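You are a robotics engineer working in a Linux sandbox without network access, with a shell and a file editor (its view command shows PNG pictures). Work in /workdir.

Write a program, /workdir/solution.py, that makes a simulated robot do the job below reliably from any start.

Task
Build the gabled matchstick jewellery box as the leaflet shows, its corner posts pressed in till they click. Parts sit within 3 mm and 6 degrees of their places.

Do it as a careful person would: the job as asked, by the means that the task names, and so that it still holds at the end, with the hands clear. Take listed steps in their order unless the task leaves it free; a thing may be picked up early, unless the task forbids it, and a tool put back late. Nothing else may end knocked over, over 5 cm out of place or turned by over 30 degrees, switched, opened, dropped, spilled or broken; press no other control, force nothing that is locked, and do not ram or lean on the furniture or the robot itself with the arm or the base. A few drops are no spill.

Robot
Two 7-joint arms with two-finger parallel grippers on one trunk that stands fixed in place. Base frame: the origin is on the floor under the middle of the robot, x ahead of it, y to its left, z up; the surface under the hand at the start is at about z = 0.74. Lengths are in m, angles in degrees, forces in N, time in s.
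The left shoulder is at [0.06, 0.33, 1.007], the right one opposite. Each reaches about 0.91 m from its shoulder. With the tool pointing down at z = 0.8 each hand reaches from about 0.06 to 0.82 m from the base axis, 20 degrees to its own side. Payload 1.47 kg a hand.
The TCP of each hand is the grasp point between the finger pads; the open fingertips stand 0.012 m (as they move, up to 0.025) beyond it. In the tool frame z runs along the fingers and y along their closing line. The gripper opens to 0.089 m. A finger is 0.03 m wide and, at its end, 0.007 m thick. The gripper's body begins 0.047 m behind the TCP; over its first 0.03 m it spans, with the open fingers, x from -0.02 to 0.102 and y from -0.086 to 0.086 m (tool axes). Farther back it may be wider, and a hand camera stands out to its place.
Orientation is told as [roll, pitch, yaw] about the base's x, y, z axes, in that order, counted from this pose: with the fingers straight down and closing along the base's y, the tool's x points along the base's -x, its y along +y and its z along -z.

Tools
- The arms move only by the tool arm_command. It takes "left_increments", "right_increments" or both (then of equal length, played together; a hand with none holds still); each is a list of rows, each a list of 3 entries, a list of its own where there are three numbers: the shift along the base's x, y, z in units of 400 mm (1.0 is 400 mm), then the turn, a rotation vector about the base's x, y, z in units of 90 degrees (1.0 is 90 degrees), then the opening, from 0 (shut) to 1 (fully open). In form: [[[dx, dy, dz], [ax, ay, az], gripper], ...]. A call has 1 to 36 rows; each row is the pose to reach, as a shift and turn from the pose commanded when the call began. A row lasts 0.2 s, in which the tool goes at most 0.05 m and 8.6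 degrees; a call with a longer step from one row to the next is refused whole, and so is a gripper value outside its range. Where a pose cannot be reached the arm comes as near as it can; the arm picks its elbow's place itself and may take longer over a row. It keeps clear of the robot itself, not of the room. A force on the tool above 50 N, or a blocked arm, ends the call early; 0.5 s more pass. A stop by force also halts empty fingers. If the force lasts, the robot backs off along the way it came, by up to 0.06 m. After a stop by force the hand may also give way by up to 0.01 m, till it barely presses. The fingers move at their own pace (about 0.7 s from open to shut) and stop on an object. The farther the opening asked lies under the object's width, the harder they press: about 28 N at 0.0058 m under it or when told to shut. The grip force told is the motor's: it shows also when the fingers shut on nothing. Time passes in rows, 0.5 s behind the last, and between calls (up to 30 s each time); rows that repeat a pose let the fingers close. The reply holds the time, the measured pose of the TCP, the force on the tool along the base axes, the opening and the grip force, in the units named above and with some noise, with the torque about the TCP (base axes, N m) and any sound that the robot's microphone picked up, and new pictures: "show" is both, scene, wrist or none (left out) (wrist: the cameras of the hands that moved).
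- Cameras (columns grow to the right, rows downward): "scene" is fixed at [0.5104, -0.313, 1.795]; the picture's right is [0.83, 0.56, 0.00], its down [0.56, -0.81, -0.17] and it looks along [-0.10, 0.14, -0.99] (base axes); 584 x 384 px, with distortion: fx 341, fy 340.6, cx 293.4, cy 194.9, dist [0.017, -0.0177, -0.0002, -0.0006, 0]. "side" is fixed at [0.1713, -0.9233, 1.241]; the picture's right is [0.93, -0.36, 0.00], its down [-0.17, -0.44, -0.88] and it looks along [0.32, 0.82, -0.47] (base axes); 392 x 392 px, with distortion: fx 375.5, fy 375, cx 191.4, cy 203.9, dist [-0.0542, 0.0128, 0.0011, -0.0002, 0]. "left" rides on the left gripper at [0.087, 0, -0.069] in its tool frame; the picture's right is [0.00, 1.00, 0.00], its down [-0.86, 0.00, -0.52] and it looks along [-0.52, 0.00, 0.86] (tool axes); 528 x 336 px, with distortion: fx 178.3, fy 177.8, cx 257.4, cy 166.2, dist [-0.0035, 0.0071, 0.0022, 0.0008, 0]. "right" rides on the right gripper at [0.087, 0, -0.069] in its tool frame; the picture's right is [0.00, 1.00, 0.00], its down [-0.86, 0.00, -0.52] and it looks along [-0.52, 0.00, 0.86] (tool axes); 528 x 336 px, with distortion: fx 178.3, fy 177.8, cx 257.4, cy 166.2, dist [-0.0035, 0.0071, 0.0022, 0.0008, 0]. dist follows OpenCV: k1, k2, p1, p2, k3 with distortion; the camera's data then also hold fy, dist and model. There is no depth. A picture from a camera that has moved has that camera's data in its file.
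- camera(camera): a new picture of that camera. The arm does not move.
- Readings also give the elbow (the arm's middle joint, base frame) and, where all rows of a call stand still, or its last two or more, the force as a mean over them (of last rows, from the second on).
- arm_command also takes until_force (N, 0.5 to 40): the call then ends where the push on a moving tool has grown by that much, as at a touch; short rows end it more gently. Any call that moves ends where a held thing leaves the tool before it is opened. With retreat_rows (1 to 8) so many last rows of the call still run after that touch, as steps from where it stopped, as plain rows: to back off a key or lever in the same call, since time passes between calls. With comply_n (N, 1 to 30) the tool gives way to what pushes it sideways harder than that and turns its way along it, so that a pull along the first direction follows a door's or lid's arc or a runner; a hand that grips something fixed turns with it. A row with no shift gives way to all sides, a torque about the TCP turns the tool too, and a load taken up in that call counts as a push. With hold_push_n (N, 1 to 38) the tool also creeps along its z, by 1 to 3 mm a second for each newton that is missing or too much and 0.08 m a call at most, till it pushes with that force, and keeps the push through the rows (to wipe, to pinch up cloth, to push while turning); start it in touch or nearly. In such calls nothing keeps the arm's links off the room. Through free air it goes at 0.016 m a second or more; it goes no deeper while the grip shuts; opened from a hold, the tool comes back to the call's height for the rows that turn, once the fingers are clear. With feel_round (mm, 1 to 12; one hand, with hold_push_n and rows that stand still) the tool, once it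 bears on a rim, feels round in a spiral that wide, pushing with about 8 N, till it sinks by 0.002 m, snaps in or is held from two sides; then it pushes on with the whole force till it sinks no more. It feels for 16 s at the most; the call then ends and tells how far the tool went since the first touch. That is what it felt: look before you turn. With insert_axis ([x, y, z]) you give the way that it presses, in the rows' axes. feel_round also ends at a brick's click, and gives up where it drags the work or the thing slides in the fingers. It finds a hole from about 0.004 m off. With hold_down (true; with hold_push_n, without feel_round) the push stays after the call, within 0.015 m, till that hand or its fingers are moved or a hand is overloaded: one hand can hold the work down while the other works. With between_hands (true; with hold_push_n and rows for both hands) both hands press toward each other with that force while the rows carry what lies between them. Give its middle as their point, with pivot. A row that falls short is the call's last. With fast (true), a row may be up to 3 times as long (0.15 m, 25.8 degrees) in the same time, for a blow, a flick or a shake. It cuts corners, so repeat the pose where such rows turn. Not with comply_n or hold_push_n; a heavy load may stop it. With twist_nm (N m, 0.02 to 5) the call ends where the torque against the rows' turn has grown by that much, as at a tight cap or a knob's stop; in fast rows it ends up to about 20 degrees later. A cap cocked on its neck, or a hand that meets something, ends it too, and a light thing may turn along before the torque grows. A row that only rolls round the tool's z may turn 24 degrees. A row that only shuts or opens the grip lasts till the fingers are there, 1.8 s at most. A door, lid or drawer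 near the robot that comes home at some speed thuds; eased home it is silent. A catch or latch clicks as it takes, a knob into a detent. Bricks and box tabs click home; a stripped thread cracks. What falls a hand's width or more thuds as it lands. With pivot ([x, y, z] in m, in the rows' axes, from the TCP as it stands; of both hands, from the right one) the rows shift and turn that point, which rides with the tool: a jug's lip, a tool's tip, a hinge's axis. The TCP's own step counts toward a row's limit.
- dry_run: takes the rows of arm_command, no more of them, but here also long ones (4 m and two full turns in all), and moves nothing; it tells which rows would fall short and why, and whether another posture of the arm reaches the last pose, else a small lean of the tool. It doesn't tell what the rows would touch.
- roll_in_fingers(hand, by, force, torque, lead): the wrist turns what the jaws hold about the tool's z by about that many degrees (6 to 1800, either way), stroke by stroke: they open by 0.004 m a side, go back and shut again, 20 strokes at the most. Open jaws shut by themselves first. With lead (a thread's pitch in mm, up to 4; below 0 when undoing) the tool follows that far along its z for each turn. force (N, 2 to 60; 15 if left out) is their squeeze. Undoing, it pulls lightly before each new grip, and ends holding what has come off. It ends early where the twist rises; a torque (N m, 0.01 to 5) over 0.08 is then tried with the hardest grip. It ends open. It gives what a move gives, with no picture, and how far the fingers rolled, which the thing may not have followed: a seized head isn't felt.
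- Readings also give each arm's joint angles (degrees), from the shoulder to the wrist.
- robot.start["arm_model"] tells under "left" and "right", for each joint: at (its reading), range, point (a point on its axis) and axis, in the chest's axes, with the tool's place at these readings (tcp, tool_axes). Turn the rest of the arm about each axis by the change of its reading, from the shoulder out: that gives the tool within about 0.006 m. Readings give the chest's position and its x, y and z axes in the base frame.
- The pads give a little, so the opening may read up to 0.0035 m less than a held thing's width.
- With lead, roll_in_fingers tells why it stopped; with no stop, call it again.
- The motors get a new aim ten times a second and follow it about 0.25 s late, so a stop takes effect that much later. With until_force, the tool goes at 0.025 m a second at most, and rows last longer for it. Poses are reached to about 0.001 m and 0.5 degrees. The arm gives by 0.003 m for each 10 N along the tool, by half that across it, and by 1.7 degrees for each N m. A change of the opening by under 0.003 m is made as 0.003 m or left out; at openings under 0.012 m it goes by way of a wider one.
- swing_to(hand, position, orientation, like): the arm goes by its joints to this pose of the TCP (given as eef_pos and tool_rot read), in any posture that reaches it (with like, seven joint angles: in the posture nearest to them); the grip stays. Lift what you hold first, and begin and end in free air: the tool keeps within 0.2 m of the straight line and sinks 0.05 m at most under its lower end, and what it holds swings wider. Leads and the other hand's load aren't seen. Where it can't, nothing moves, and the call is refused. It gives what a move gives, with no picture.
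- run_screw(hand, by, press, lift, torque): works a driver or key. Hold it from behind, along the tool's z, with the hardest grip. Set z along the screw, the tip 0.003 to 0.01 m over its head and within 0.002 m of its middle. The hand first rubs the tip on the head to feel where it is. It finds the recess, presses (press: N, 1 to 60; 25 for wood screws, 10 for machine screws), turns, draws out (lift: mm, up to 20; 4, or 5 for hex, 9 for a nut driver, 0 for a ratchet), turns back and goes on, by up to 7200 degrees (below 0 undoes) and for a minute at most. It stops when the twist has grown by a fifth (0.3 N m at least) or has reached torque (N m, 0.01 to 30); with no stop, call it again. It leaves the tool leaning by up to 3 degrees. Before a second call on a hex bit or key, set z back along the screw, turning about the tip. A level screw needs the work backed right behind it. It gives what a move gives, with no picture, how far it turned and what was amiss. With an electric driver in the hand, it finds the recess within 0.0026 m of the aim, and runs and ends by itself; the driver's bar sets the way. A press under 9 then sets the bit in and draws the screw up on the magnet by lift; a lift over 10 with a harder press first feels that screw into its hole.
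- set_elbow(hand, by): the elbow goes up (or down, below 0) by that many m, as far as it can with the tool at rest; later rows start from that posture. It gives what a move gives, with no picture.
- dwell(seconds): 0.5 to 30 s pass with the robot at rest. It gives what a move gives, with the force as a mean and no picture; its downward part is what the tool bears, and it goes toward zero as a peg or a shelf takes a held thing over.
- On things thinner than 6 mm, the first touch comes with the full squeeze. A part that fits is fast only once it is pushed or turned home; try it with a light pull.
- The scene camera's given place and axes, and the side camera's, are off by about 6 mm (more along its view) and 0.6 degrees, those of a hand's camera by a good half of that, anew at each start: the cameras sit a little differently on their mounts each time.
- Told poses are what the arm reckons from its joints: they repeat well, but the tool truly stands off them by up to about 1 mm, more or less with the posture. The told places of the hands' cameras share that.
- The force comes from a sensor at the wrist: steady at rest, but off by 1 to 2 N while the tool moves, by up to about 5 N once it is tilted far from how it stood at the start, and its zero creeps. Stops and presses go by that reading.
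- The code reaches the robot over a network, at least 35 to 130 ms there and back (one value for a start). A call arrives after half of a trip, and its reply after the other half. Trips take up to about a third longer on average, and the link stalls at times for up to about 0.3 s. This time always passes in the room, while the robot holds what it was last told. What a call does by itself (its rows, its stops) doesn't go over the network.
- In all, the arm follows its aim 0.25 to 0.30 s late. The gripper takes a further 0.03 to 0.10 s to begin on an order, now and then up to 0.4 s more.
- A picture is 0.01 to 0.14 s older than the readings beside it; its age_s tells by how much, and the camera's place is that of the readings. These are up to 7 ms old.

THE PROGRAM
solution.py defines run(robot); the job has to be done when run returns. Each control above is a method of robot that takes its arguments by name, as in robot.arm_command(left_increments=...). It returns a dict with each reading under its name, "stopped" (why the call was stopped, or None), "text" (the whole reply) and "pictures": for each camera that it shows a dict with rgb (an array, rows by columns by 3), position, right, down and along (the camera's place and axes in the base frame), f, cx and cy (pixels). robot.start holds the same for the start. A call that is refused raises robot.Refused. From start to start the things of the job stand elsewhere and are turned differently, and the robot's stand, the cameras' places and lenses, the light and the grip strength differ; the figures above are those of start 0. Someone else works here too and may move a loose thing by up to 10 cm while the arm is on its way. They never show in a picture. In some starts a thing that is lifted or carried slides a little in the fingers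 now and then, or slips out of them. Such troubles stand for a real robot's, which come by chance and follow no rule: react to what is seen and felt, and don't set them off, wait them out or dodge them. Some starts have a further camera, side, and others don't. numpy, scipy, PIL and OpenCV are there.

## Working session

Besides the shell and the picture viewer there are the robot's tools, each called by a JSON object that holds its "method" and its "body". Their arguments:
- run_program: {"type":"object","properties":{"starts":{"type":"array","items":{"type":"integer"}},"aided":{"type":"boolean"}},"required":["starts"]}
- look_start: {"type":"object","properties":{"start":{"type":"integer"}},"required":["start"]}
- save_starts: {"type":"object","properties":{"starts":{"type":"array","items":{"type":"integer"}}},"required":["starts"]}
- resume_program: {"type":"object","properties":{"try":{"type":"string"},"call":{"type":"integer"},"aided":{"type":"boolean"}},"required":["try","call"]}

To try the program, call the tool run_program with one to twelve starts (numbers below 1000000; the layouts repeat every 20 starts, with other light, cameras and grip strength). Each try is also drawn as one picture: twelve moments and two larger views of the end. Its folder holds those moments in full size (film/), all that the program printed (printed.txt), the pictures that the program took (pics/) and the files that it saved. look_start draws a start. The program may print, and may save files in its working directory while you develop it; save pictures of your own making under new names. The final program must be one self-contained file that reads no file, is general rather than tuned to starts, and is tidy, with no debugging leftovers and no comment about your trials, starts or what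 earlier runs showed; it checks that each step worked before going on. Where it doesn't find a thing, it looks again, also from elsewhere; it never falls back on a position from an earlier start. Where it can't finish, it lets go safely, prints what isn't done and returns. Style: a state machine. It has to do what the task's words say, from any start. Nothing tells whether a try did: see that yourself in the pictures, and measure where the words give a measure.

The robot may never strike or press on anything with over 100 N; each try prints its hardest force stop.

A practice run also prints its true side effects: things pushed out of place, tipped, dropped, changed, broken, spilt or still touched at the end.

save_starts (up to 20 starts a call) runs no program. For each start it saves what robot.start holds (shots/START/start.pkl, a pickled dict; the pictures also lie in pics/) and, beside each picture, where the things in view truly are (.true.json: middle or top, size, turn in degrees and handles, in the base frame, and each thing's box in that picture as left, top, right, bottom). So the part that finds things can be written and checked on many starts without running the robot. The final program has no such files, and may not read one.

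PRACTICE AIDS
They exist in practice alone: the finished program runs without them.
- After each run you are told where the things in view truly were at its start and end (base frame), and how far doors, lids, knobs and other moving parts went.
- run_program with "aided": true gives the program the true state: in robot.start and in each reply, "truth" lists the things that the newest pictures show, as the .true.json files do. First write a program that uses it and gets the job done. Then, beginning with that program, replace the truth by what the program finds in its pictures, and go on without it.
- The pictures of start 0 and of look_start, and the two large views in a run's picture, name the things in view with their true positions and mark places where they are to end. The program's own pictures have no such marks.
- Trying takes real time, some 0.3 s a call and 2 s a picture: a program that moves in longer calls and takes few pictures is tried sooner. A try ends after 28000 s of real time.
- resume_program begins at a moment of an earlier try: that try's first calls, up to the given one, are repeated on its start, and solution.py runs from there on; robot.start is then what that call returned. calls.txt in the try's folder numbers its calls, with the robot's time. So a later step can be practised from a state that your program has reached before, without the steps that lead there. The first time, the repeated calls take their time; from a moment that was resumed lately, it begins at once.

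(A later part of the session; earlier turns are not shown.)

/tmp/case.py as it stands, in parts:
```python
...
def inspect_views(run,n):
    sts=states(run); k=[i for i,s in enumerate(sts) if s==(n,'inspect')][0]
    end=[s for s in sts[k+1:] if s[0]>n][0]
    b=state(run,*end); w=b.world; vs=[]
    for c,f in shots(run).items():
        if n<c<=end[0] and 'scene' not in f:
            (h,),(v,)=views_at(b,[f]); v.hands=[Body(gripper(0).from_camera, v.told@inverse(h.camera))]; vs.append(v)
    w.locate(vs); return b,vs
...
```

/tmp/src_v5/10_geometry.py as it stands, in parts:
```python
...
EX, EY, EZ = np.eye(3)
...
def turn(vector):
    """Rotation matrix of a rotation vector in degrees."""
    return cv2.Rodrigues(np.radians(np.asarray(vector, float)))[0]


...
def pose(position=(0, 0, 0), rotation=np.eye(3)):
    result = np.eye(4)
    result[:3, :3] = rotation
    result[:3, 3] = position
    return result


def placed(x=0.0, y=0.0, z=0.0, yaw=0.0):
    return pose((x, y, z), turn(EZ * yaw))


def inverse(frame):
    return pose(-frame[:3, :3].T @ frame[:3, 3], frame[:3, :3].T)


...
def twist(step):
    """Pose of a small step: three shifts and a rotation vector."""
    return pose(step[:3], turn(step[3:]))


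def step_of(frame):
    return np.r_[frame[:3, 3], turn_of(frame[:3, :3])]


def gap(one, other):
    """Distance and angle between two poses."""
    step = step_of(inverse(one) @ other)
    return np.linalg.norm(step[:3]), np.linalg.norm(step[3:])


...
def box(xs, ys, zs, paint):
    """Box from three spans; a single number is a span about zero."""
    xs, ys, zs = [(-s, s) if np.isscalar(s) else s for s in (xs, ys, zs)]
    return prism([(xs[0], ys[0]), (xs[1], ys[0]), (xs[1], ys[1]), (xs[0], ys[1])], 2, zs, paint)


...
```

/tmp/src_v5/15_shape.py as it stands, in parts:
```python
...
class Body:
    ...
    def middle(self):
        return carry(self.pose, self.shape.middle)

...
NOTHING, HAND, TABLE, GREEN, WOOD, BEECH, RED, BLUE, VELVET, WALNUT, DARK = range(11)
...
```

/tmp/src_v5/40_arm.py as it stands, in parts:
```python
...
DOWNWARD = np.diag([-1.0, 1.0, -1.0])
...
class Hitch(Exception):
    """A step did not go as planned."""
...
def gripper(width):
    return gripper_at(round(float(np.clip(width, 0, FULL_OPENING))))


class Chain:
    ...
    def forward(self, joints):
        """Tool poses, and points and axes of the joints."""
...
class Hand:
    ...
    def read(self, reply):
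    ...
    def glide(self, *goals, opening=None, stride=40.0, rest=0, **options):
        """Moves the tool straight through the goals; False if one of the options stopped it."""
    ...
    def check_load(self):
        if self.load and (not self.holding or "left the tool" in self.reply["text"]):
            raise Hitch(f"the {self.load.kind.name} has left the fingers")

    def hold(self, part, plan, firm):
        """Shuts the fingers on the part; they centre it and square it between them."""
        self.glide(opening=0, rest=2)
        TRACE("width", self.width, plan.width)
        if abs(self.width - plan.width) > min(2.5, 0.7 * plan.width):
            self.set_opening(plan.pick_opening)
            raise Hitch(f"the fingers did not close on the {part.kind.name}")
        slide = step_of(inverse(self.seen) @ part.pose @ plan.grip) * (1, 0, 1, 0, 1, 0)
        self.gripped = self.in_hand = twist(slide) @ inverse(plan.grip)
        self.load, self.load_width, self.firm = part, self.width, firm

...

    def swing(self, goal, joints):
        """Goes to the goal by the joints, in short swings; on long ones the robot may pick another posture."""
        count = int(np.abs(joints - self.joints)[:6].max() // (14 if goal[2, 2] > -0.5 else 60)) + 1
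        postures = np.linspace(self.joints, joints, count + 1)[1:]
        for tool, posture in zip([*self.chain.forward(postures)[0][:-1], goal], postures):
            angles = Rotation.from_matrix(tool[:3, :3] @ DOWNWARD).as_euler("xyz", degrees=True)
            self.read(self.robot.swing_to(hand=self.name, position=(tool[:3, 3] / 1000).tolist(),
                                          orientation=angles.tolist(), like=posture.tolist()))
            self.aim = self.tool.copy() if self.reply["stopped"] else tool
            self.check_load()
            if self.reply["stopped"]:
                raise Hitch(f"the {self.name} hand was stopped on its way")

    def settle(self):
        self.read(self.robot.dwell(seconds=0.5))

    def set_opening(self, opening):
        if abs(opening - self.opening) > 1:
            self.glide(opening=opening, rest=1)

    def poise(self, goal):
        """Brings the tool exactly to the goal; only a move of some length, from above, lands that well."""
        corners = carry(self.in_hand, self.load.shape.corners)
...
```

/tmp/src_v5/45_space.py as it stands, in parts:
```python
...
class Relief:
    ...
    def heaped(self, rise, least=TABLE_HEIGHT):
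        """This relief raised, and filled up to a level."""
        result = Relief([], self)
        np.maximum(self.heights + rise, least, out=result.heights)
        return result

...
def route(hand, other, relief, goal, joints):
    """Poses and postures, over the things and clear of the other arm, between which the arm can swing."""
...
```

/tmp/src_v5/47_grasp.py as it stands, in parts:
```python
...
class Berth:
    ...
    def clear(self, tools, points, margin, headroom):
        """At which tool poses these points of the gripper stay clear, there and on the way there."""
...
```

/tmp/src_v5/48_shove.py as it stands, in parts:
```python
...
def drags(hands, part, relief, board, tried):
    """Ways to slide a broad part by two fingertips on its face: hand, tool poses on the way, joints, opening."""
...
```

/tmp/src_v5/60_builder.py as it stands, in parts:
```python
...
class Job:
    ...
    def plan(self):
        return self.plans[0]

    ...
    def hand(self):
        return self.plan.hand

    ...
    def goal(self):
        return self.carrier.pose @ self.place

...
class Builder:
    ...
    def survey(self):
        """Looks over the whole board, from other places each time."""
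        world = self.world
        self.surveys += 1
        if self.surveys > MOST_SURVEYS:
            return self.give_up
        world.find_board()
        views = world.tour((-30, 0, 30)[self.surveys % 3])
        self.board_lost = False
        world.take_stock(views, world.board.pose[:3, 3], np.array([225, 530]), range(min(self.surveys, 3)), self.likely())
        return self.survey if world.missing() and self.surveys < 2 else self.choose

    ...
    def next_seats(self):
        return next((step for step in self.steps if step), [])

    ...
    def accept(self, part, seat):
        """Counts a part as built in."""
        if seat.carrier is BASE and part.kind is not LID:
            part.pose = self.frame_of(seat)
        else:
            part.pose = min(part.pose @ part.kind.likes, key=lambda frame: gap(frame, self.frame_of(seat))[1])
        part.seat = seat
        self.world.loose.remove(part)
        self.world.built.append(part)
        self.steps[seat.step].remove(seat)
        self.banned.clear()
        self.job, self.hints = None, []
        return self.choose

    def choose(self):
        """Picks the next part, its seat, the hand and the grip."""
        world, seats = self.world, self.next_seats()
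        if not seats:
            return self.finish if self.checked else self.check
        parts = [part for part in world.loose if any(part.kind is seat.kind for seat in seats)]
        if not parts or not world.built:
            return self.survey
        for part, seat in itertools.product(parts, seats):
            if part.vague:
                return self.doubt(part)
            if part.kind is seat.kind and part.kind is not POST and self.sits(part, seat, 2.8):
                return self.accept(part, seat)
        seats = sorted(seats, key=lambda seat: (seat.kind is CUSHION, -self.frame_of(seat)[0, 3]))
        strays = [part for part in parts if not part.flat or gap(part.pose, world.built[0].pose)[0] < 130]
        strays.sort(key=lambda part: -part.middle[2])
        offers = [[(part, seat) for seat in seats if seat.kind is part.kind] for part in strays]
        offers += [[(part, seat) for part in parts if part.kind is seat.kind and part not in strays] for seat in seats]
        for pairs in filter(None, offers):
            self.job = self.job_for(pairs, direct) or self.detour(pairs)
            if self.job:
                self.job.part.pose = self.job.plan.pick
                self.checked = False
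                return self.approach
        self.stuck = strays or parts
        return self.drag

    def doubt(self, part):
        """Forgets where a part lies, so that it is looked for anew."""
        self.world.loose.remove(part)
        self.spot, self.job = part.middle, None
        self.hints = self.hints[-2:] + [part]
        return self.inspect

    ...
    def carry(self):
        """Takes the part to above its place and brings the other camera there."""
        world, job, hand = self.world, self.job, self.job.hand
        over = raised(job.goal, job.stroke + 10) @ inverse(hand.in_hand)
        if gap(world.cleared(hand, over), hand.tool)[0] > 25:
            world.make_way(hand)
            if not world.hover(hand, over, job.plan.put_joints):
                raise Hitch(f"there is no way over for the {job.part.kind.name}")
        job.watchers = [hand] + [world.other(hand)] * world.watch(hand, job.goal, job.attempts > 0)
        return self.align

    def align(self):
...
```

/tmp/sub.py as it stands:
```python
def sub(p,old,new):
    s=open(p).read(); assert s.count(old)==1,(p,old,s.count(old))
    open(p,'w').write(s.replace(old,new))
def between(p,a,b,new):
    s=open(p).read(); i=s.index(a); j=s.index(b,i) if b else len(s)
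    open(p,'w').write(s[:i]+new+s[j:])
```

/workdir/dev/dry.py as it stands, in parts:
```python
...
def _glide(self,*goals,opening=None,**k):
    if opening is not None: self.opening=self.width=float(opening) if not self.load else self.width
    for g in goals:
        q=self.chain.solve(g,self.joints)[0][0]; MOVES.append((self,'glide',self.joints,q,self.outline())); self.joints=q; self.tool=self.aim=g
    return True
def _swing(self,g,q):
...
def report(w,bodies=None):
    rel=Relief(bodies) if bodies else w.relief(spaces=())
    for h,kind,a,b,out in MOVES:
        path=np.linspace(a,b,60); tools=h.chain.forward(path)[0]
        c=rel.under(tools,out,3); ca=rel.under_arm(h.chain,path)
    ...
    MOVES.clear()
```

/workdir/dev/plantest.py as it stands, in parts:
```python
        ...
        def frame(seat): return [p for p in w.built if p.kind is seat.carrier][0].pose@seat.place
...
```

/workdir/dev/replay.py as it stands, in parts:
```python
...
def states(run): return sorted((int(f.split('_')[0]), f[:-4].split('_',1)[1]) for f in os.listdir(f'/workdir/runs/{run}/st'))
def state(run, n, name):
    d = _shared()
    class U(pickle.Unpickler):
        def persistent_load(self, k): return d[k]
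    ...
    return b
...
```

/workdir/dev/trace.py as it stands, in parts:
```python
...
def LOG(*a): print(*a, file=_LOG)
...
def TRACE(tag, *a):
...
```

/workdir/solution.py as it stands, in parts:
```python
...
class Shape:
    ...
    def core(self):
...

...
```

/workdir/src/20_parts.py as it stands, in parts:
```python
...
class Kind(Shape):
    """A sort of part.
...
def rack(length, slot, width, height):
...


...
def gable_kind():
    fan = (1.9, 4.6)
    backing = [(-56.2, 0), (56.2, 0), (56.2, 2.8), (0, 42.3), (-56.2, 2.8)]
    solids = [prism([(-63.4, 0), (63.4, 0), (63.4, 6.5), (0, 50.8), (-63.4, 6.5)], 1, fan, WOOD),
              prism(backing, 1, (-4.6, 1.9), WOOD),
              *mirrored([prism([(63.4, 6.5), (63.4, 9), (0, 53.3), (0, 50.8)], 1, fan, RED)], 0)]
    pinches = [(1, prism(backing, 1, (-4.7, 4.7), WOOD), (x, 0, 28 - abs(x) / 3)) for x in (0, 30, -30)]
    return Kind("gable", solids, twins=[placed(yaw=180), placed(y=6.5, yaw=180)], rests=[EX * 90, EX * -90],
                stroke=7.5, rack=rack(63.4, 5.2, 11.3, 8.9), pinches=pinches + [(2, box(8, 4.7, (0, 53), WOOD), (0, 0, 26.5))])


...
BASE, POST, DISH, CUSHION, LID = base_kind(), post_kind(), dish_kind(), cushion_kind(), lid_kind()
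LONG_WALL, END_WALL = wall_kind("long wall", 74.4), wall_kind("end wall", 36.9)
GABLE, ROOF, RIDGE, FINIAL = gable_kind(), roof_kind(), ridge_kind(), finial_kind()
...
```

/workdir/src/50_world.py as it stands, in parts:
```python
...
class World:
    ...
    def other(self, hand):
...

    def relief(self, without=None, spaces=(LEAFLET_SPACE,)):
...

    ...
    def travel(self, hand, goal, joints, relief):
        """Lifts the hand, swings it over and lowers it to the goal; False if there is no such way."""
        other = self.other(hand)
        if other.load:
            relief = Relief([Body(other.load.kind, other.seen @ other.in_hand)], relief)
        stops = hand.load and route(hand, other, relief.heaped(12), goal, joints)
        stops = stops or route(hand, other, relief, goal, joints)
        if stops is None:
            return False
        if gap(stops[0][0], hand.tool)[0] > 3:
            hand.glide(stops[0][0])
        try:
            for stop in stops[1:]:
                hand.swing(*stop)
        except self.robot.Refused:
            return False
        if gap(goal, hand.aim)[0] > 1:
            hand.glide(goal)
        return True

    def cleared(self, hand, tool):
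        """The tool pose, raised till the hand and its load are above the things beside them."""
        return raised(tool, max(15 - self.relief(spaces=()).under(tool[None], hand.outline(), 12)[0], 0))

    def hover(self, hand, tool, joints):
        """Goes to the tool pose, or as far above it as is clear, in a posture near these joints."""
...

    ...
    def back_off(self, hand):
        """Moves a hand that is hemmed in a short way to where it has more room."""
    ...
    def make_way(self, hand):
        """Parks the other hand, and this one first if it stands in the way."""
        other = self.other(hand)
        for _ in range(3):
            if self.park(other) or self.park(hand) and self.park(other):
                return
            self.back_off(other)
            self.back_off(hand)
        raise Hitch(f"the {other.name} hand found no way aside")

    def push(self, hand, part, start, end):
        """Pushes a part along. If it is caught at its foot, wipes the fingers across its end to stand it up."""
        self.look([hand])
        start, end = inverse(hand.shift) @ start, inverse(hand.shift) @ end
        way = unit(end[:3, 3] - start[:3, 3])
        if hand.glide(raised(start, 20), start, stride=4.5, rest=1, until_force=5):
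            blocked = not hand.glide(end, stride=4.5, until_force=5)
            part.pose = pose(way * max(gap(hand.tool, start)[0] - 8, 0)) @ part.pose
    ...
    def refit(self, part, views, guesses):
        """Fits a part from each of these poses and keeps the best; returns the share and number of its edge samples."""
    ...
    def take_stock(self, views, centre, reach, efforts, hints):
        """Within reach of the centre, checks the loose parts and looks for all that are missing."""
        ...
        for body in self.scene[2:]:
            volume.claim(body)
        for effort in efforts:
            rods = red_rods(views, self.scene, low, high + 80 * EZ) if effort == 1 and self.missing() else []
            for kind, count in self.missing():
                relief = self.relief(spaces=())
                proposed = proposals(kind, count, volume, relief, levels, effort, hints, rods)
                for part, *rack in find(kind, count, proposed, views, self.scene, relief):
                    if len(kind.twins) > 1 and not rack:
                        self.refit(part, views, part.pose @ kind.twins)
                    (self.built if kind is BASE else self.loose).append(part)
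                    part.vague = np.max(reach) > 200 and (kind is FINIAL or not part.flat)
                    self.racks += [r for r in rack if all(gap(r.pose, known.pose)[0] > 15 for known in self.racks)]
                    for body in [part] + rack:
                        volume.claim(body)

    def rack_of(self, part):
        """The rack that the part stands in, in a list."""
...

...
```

View /workdir/v/a.png

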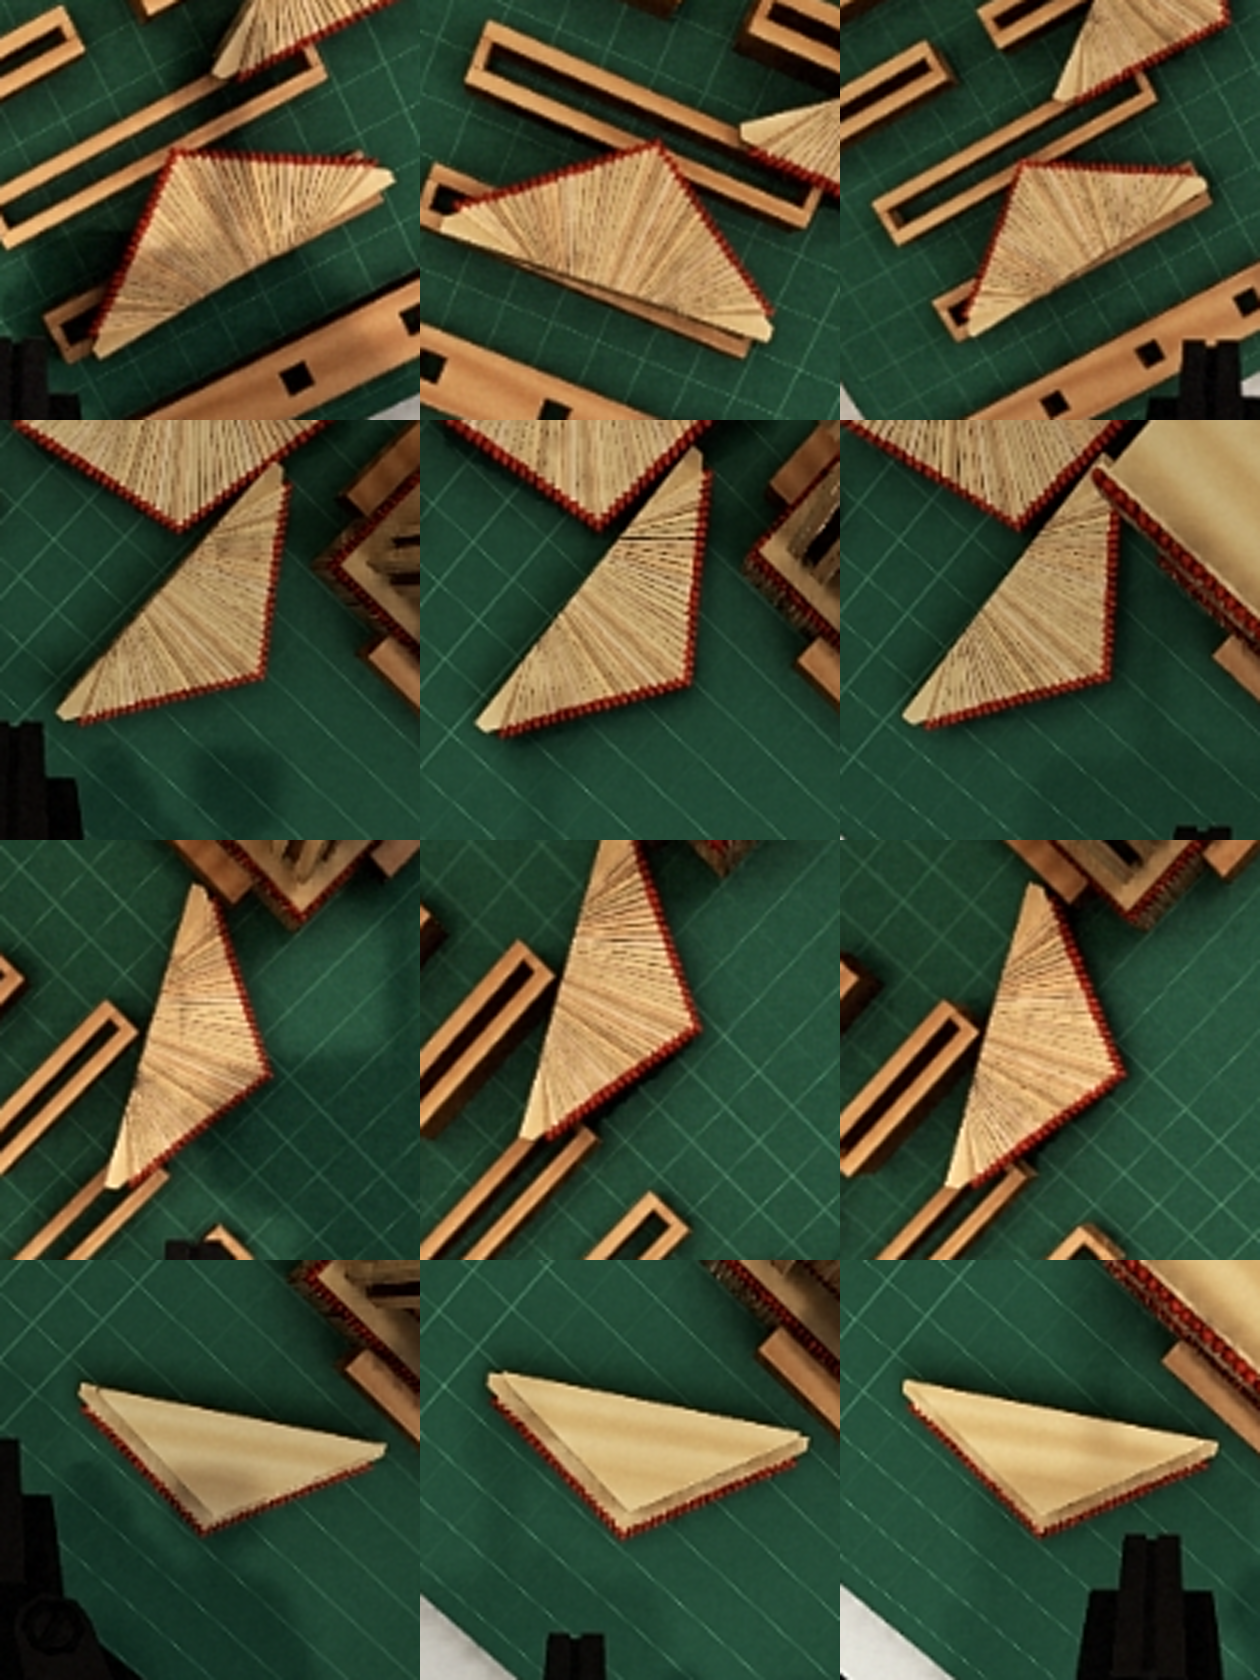

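View /workdir/runs/027_start56/070_measure.jpg

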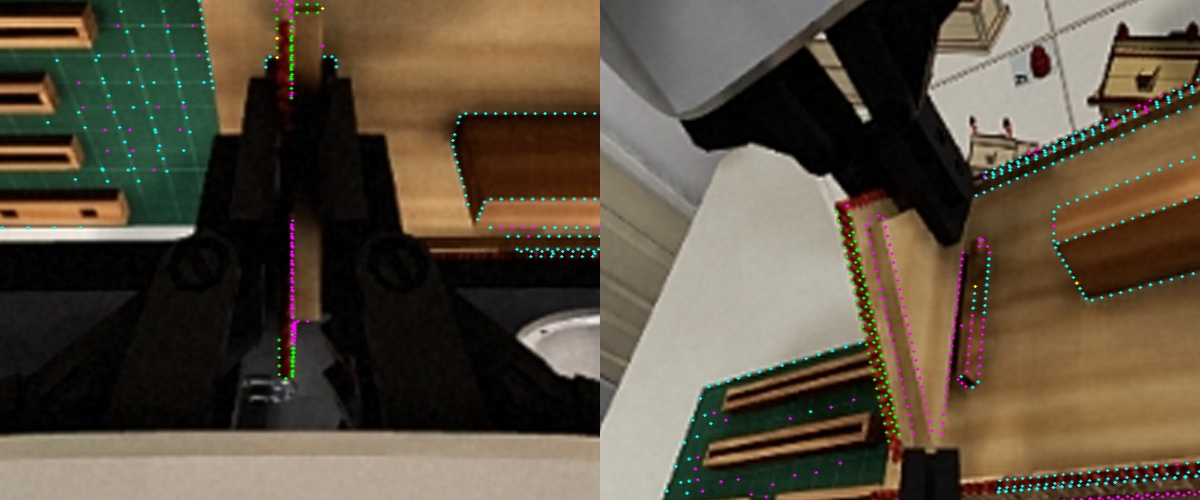

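```bash
cd /workdir && python - <<'E'
exec(open('/tmp/sub.py').read())
p='src/20_parts.py'
sub(p,'''    return Kind("gable", solids, twins=[placed(yaw=180), placed(y=6.5, yaw=180)], rests=[EX * 90, EX * -90],
                stroke=7.5, rack=rack(63.4, 5.2, 11.3, 8.9), pinches=pinches + [(2, box(8, 4.7, (0, 53), WOOD), (0, 0, 26.5))])
''','''    pinches += [(2, box(8, 4.7, (0, height), WOOD), (0, 0, height / 2)) for height in (53, 42)]
    return Kind("gable", solids, twins=[placed(y=6.5, yaw=180)], rests=[EX * 90, EX * -90], pinches=pinches,
                stroke=7.5, rack=rack(63.4, 5.2, 11.3, 8.9))
''')
p='src/40_arm.py'
sub(p,'''        if abs(self.width - plan.width) > min(2.5, 0.7 * plan.width):
            self.set_opening(plan.pick_opening)
            raise Hitch(f"the fingers did not close on the {part.kind.name}")
        slide = step_of(inverse(self.seen) @ part.pose @ plan.grip) * (1, 0, 1, 0, 1, 0)
        self.gripped = self.in_hand = twist(slide) @ inverse(plan.grip)
''','''        spans = [carry(inverse(plan.grip) @ frame, region.corners)[:, 1] for axis, region, _, frame in part.kind.pinches
                 if abs(frame[:3, axis] @ plan.grip[:3, 1]) > 0.99]
        span = min(spans, key=lambda span: abs(np.ptp(span) - self.width))
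        if abs(self.width - np.ptp(span)) > min(2.5, 0.7 * plan.width):
            self.set_opening(plan.pick_opening)
            raise Hitch(f"the fingers did not close on the {part.kind.name}")
        slide = step_of(inverse(self.seen) @ part.pose @ plan.grip) * (1, 0, 1, 0, 1, 0)
        self.gripped = self.in_hand = twist(slide) @ placed(y=-(span.min() + span.max()) / 2) @ inverse(plan.grip)
''')
between(p,'''    def swing(self, goal, joints):''','''    def settle(self):''','''    def swing(self, goal, joints):
        """Goes to the goal by the joints, in short swings; on long ones the robot may pick another posture.

        Where the robot refuses one, the tool glides that stretch instead and the result is False.
        """
        count = int(np.abs(joints - self.joints)[:6].max() // (14 if goal[2, 2] > -0.5 else 60)) + 1
        postures = np.linspace(self.joints, joints, count + 1)[1:]
        for tool, posture in zip([*self.chain.forward(postures)[0][:-1], goal], postures):
            angles = Rotation.from_matrix(tool[:3, :3] @ DOWNWARD).as_euler("xyz", degrees=True)
            try:
                self.read(self.robot.swing_to(hand=self.name, position=(tool[:3, 3] / 1000).tolist(),
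                                              orientation=angles.tolist(), like=posture.tolist()))
            except self.robot.Refused:
                self.glide(*self.chain.forward(np.linspace(self.joints, posture, 9)[1:6])[0])
                return False
            self.aim = self.tool.copy() if self.reply["stopped"] else tool
            self.check_load()
            if self.reply["stopped"]:
                raise Hitch(f"the {self.name} hand was stopped on its way")
        return True

''')
p='src/50_world.py'
between(p,'''        stops = hand.load and route(hand''','''    def cleared(self''','''        for _ in range(3):
            stops = hand.load and route(hand, other, relief.heaped(12), goal, joints)
            stops = stops or route(hand, other, relief, goal, joints)
            if stops is None:
                break
            if gap(stops[0][0], hand.tool)[0] > 3:
                hand.glide(stops[0][0])
            if all(hand.swing(*stop) for stop in stops[1:]):
                if gap(goal, hand.aim)[0] > 1:
                    hand.glide(goal)
                return True
        return False

''')
p='src/60_builder.py'
sub(p,'''            if not world.hover(hand, over, job.plan.put_joints):
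                raise Hitch(f"there is no way over for the {job.part.kind.name}")
''','''            if not world.hover(hand, over, job.plan.put_joints):
                world.back_off(hand)
                if not world.hover(hand, over, job.plan.put_joints):
                    raise Hitch(f"there is no way over for the {job.part.kind.name}")
''')
sub(p,'''        self.stuck = strays or parts
        return self.drag
''','''        self.banned.clear()
        beside = [other for other in world.loose if not other.flat
                  and any(np.linalg.norm(other.middle - part.middle) < 110 for part in parts)]
        self.stuck = [part for part in dict.fromkeys((strays or parts) + beside) if not world.rack_of(part)]
        return self.drag if self.stuck else self.doubt(parts[0])
''')
sub(p,'''        world = self.world
        self.banned.clear()
        for part in [part for part in self.stuck if len''','''        world = self.world
        for part in [part for part in self.stuck if len''')
s=open('dev/dry.py').read().replace("self.joints=q; self.tool=self.aim=g\nHand","self.joints=q; self.tool=self.aim=g; return True\nHand"); open('dev/dry.py','w').write(s)
E
grep -n "_swing0\|_swing(" dev/*.py | head; cat > /tmp/t1.py <<'E'
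exec(open('/workdir/dev/dry.py').read())
b=state('027_start42',360,'carry'); w=b.world; w.watch=lambda *a: True
print(b.carry()); report(w)
for n in (1331,1462):
    b=state('027_start56',n,'approach'); b.banned.clear(); print(b.choose().__name__,[(p.hand.name,p.width,round(p.cost,1),carry(p.pick@p.grip,gripper(p.width).tips)[:,2].min()) for p in b.job.plans])
exec(open('/tmp/case.py').read())
for run,n,f in (('027_start53',766,survey_views),('027_start44',705,survey_views),('027_start42',300,survey_views),('027_start44',1523,None)):
    if f is None:
        n=[s for s in states(run) if s[0]<1541 and s[1]=='inspect'][-1][0]; b,vs=inspect_views(run,n); w=b.world
        w.loose=[p for p in w.loose if not(p.kind is ROOF and not p.flat)]; old=list(w.loose); w.take_stock(vs,b.spot,np.array([135,135]),(1,2),[])
    else:
        b,vs=f(run,n); w=b.world; old=list(w.loose); t=time.time(); w.take_stock(vs,w.board.pose[:3,3],np.array([225,530]),range(2),[]); print(time.time()-t)
    for p in w.loose:
        if p not in old: print(run,p.kind.name,p.middle.round(),p.pose[2,:3]); p.vague=False
    t=time.time(); r=b.choose(); print(r.__name__,b.job and (b.job.part.middle.round(),b.job.seat is None,[(p.hand.name,p.width,round(p.cost,1)) for p in b.job.plans]),time.time()-t)
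E
python /tmp/t1.py 2>&1 | grep -v Warn
```

```text
dev/drops.py:7:_carry0, _glide0, _swing0 = Builder.carry, Hand.glide, Hand.swing
dev/drops.py:27:def _swing(self, goal, joints):
dev/drops.py:33:            _swing0(self, self.chain.forward(q)[0][0], q)
dev/drops.py:36:    return _swing0(self, goal, joints)
dev/dry.py:9:def _swing(self,g,q):
  return np.linalg.norm(part.middle - carry(frame, part.kind.middle)), np.degrees(np.arccos(min(cosine, 1)))
<bound method Builder.align of <__main__.Builder object at 0x7ff6a097cd70>>
left glide [777. 248. 833.] -> [735. 248. 875.] dq [ -0. -19.  -0.  26.   1.  -7.  -2.] clear 5 at 0; arm 145 at 0
left glide [735. 248. 875.] -> [735. 248. 955.] dq [ -0.  -2.  -0. -10.  -1.  11.   4.] clear 46 at 0; arm 166 at 0
left swing [735. 248. 955.] -> [727. 244. 934.] dq [  8.   4.  -2.  -6. -19.   5. -81.] clear 26 at 47; arm 177 at 8
left swing [727. 244. 934.] -> [730. 243. 941.] dq [  8.   4.  -2.  -6. -19.   5. -81.] clear 23 at 14; arm 177 at 48
left glide [730. 243. 941.] -> [730. 243. 844.] dq [ -1.   1.   0.  14.  -1. -14.   5.] clear 15 at 59; arm 109 at 59
approach [('right', np.float64(42.0), np.float64(6.9), np.float64(753.7674005356622)), ('left', np.float64(9.4), np.float64(5.4), np.float64(861.3348904638763))]
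approach [('left', np.float64(42.0), np.float64(4.2), np.float64(754.9080242440676)), ('right', np.float64(9.4), np.float64(5.1), np.float64(875.495306910832))]
24.360470294952393
027_start53 end wall [571.  82. 767.] [-0.05  0.99  0.12]
approach (array([571.,  82., 767.]), False, [('left', np.float64(73.8), np.float64(9.5)), ('right', np.float64(5.0), np.float64(0.7))]) 36.24343156814575
24.911761045455933
027_start44 end wall [569.  72. 767.] [ 0.   -1.   -0.06]
drag None 11.90631365776062
23.249069213867188
027_start42 long wall [767. -45. 841.] [ 1.   -0.    0.01]
approach (array([767., -45., 841.]), False, [('right', np.float64(5.0), np.float64(5.1))]) 13.733904600143433
Traceback (most recent call last):
  File "/tmp/t1.py", line 10, in <module>
    w.loose=[p for p in w.loose if not(p.kind is ROOF and not p.flat)]; old=list(w.loose); w.take_stock(vs,b.spot,np.array([135,135]),(1,2),[])
                                                                                           ~~~~~~~~~~~~^^^^^^^^^^^^^^^^^^^^^^^^^^^^^^^^^^^^^^^^
  File "/workdir/src/50_world.py", line 383, in take_stock
    self.refit(part, views, part.pose @ kind.twins)
    ~~~~~~~~~~^^^^^^^^^^^^^^^^^^^^^^^^^^^^^^^^^^^^^
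  File "/workdir/src/50_world.py", line 322, in refit
    matches = fit(views, [part], self.scene, [Unknown([part], FREE / 3, pose(part.middle))], (4, 2.5, 1.5))
  File "/workdir/src/30_vision.py", line 225, in fit
    matches = [match_edges(view, body, bodies + view.hands, reach, body.shape.spacing)
               ~~~~~~~~~~~^^^^^^^^^^^^^^^^^^^^^^^^^^^^^^^^^^^^^^^^^^^^^^^^^^^^^^^^^^^^
  File "/workdir/src/30_vision.py", line 142, in match_edges
    keep &= (owner[:, 10:12] == bodies.index(body)).any(1)
                                ~~~~~~~~~~~~^^^^^^
ValueError: <__main__.Part object at 0x7ff6a0965080> is not in list
```

```bash
cd /workdir && python - <<'E'
exec(open('/tmp/sub.py').read())
p='src/50_world.py'
sub(p,'''                    if len(kind.twins) > 1 and not rack:
                        self.refit(part, views, part.pose @ kind.twins)
                    (self.built if kind is BASE else self.loose).append(part)
''','''                    (self.built if kind is BASE else self.loose).append(part)
                    if len(kind.twins) > 1 and not rack:
                        self.refit(part, views, part.pose @ kind.twins)
''')
sub('src/35_finding.py',"np.degrees(np.arccos(min(cosine, 1)))","np.degrees(np.arccos(np.clip(cosine, -1, 1)))")
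E
cat > /tmp/t1.py <<'E'
exec(open('/tmp/case.py').read())
run='027_start44'
n=[s for s in states(run) if s[0]<1541 and s[1]=='inspect'][-1][0]; b,vs=inspect_views(run,n); w=b.world
bad=[p for p in w.loose if p.kind is ROOF and not p.flat]; print(bad[0].middle,bad[0].pose[2,:3])
w.loose=[p for p in w.loose if p not in bad]; old=list(w.loose); w.take_stock(vs,b.spot,np.array([135,135]),(1,2),bad)
for p in w.loose:
    if p not in old: print(run,p.kind.name,p.middle.round(),p.pose[2,:3])
for run in ('021_start19','020_start2'):
  n=[s for s in states(run) if s[1]=='choose' and (lambda b:b.next_seats() and b.next_seats()[0].kind is END_WALL)(state(run,*s))]
  for s in (n[0],n[-1]):
    for y,yaw in ((0,0),(0,90),(30,5),(-30,85),(38,0)):
        b=state(run,*s); w=b.world; part=[p for p in w.loose if p.kind is END_WALL][0]
        R=turn(EZ*yaw)@turn(EX*90); part.pose=w.built[0].pose@pose(np.array([0,y,16.2])-R@END_WALL.middle,R)
        w.loose=[p for p in w.loose if p.kind is not END_WALL or p is part]
        t=time.time(); r=b.choose(); print(run,len(b.next_seats()),y,yaw,r.__name__,b.job and (b.job.seat is None,[(p.hand.name,p.width,round(p.cost,1)) for p in b.job.plans]),round(time.time()-t),end=' ')
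        if r.__name__=='drag':
            d=drags(w.hands,part,w.relief(part,()),w.board,[]); print(len(d),d and (d[0][1][-1,:3,3]-d[0][1][0,:3,3]).round(),end='')
        print(flush=True)
E
python /tmp/t1.py 2>&1 | grep -v Warn
```

```text
[622.95 -69.49 799.13] [ 0.01  0.71 -0.71]
027_start44 roof panel [624. -82. 811.] [-0.    0.71  0.71]
Traceback (most recent call last):
  File "/tmp/t1.py", line 10, in <module>
    for s in (n[0],n[-1]):
              ~^^^
IndexError: list index out of range
```

```bash
cd /workdir && sed -n '/^def world_at/,/^def /p' dev/dropsim.py; sed -i 's/^for run in (.021_start19.,.020_start2.):/for run in ("027_start58","020_start2"):/' /tmp/t1.py && sed -i "s/if s\[1\]=='choose' and/if s[1]=='approach' and/; 2,7d" /tmp/t1.py && python /tmp/t1.py 2>&1 | grep -v Warn; ls runs/021_start19 | grep -v jpg
```

```text
def world_at(run,kind,extra):
    n=[s for s in states(run) if s[1]=='choose'][0][0]
    b=state(run,n,'choose'); advance_to(b,kind,extra)
    for p in b.world.loose: p.vague=False
    return b
class Field:
    def __init__(s,bodies,centre):
        s.low=np.r_[centre[:2]-230,725.]; n=np.array([460,460,220])
        occ=np.zeros(n,bool)
        for body in bodies:
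            for so in body.shape.solids:
                m=so.moved(body.pose)
                a=np.clip(np.floor(m.corners.min(0)-s.low),0,n).astype(int); e=np.clip(np.ceil(m.corners.max(0)-s.low)+1,0,n).astype(int)
                if (e<=a).any(): continue
                for z in range(a[2],e[2]):
                    P=np.stack(np.meshgrid(np.arange(a[0],e[0]),np.arange(a[1],e[1]),[z],indexing='ij'),-1)[:,:,0]+s.low+0.5
                    occ[a[0]:e[0],a[1]:e[1],z]|=m.holds(P,0.1)
        s.g=ndimage.gaussian_filter(occ.astype(np.float32),0.9); s.n=n
    def depth(s,P):
        idx=(P-s.low-0.5); near=np.clip(np.round(idx).astype(int),0,s.n-1)
        c=np.flatnonzero(s.g[near[:,0],near[:,1],near[:,2]]>0.2)
        if not len(c): return c,None,None
        I=idx[c]; off=np.vstack([np.zeros(3),np.eye(3)*0.7,-np.eye(3)*0.7])
        v=ndimage.map_coordinates(s.g,(I[None]+off[:,None]).reshape(-1,3).T,order=1,mode='nearest').reshape(7,-1)
        k=v[0]>0.5
        return c[k],(v[0][k]-0.5)*2.4,unit((v[4:]-v[1:4]).T[k]+1e-6*EZ)
def fall(kind,frame,v,w,field):
027_start58 2 0 0 approach (True, [('left', np.float64(74.6), np.float64(8.7))]) 37 
027_start58 2 0 90 approach (False, [('left', np.float64(73.8), np.float64(7.7)), ('right', np.float64(5.0), np.float64(0.3))]) 22 
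027_start58 2 30 5 approach (True, [('left', np.float64(74.6), np.float64(8.7))]) 27 
027_start58 2 -30 85 approach (False, [('left', np.float64(73.8), np.float64(8.0)), ('right', np.float64(5.0), np.float64(0.3))]) 20 
027_start58 2 38 0 approach (True, [('left', np.float64(74.6), np.float64(8.7))]) 27 
027_start58 1 0 0 drag None 14 4 [  0. -23.   0.]
027_start58 1 0 90 drag None 14 22 [  0. -23.   0.]
027_start58 1 30 5 drag None 10 0 []
027_start58 1 -30 85 approach (False, [('left', np.float64(73.8), np.float64(8.0)), ('right', np.float64(5.0), np.float64(0.3))]) 18 
027_start58 1 38 0 drag None 10 0 []
020_start2 2 0 0 approach (True, [('right', np.float64(74.6), np.float64(12.5))]) 32 
020_start2 2 0 90 approach (False, [('left', np.float64(73.8), np.float64(8.3)), ('right', np.float64(5.0), np.float64(0.7))]) 24 
020_start2 2 30 5 drag None 29 0 []
020_start2 2 -30 85 approach (False, [('right', np.float64(73.8), np.float64(8.8)), ('left', np.float64(5.0), np.float64(1.3))]) 19 
020_start2 2 38 0 approach (True, [('left', np.float64(74.6), np.float64(17.3))]) 28 
020_start2 1 0 0 drag None 12 0 []
020_start2 1 0 90 drag None 13 6 [  0. -12.   0.]
020_start2 1 30 5 drag None 26 0 []
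020_start2 1 -30 85 drag None 10 0 []
020_start2 1 38 0 drag None 11 0 []
calls.txt
film
film.png
log.txt
pics
printed.txt
solution.py
st
```

```bash
cd /workdir && diff -rq src /tmp/src_v5; sed -n '/    def run(self):/,/def survey/p' src/60_builder.py; sed -n '/^def _wrap/,/setattr/p' dev/trace.py | tail -8
```

```text
Files src/20_parts.py and /tmp/src_v5/20_parts.py differ
Files src/30_vision.py and /tmp/src_v5/30_vision.py differ
Files src/35_finding.py and /tmp/src_v5/35_finding.py differ
Files src/40_arm.py and /tmp/src_v5/40_arm.py differ
Files src/50_world.py and /tmp/src_v5/50_world.py differ
Files src/60_builder.py and /tmp/src_v5/60_builder.py differ
    def run(self):
        state = self.survey
        while state:
            try:
                state = state()
            except (Hitch, self.world.robot.Refused) as hitch:
                print(f"Hitch: {hitch}.")
                self.hitches += 1
                self.board_lost |= isinstance(hitch, Lost)
                state = self.recover if self.hitches < MOST_HITCHES else self.give_up

    def survey(self):
        if name == 'approach' and j.seat is None: info += ' STOP'
        LOG('#%d %.0fs' % (_CALLS[0], time.time() - _T0), name, info)
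        _dump(self, name)
        try: return f(self)
        except Hitch as e:
            LOG('    HITCH', e); raise
    g.__name__ = name
    setattr(Builder, name, g)
```

```bash
cd /workdir && python - <<'E'
exec(open('/tmp/sub.py').read())
p='src/60_builder.py'
sub(p,'''            except (Hitch, self.world.robot.Refused) as hitch:
                print(f"Hitch: {hitch}.")
                self.hitches += 1''','''            except Exception as hitch:
                print(f"Hitch: {hitch}.")
                self.hitches += 1''')
sub(p,'''        except (Hitch, self.world.robot.Refused) as hitch:''','''        except Exception as hitch:''')
sub('dev/trace.py','''            LOG('    HITCH', e); raise
''','''            LOG('    HITCH', e); raise
        except Exception:
            import traceback; LOG('    CRASH', traceback.format_exc()); raise
''')
E
cat > clean.sh <<'E'
#!/bin/bash
# builds the final program
cd /workdir; cat src/*.py | grep -v '^ *TRACE(' > solution.py; python -m py_compile solution.py && wc -l solution.py; grep -c TRACE solution.py
E
chmod +x clean.sh; ./clean.sh; cp solution.py /tmp/clean_v6.py; python - <<'E'
import re
exec(open('/workdir/dev/core.py').read())
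print('loads')
E
./build.sh dev/trace.py; df -h /workdir | tail -1
```

```text
2634 solution.py
0
loads
2769 solution.py
/dev/vda        252G  4.2G   77G   6% /
```

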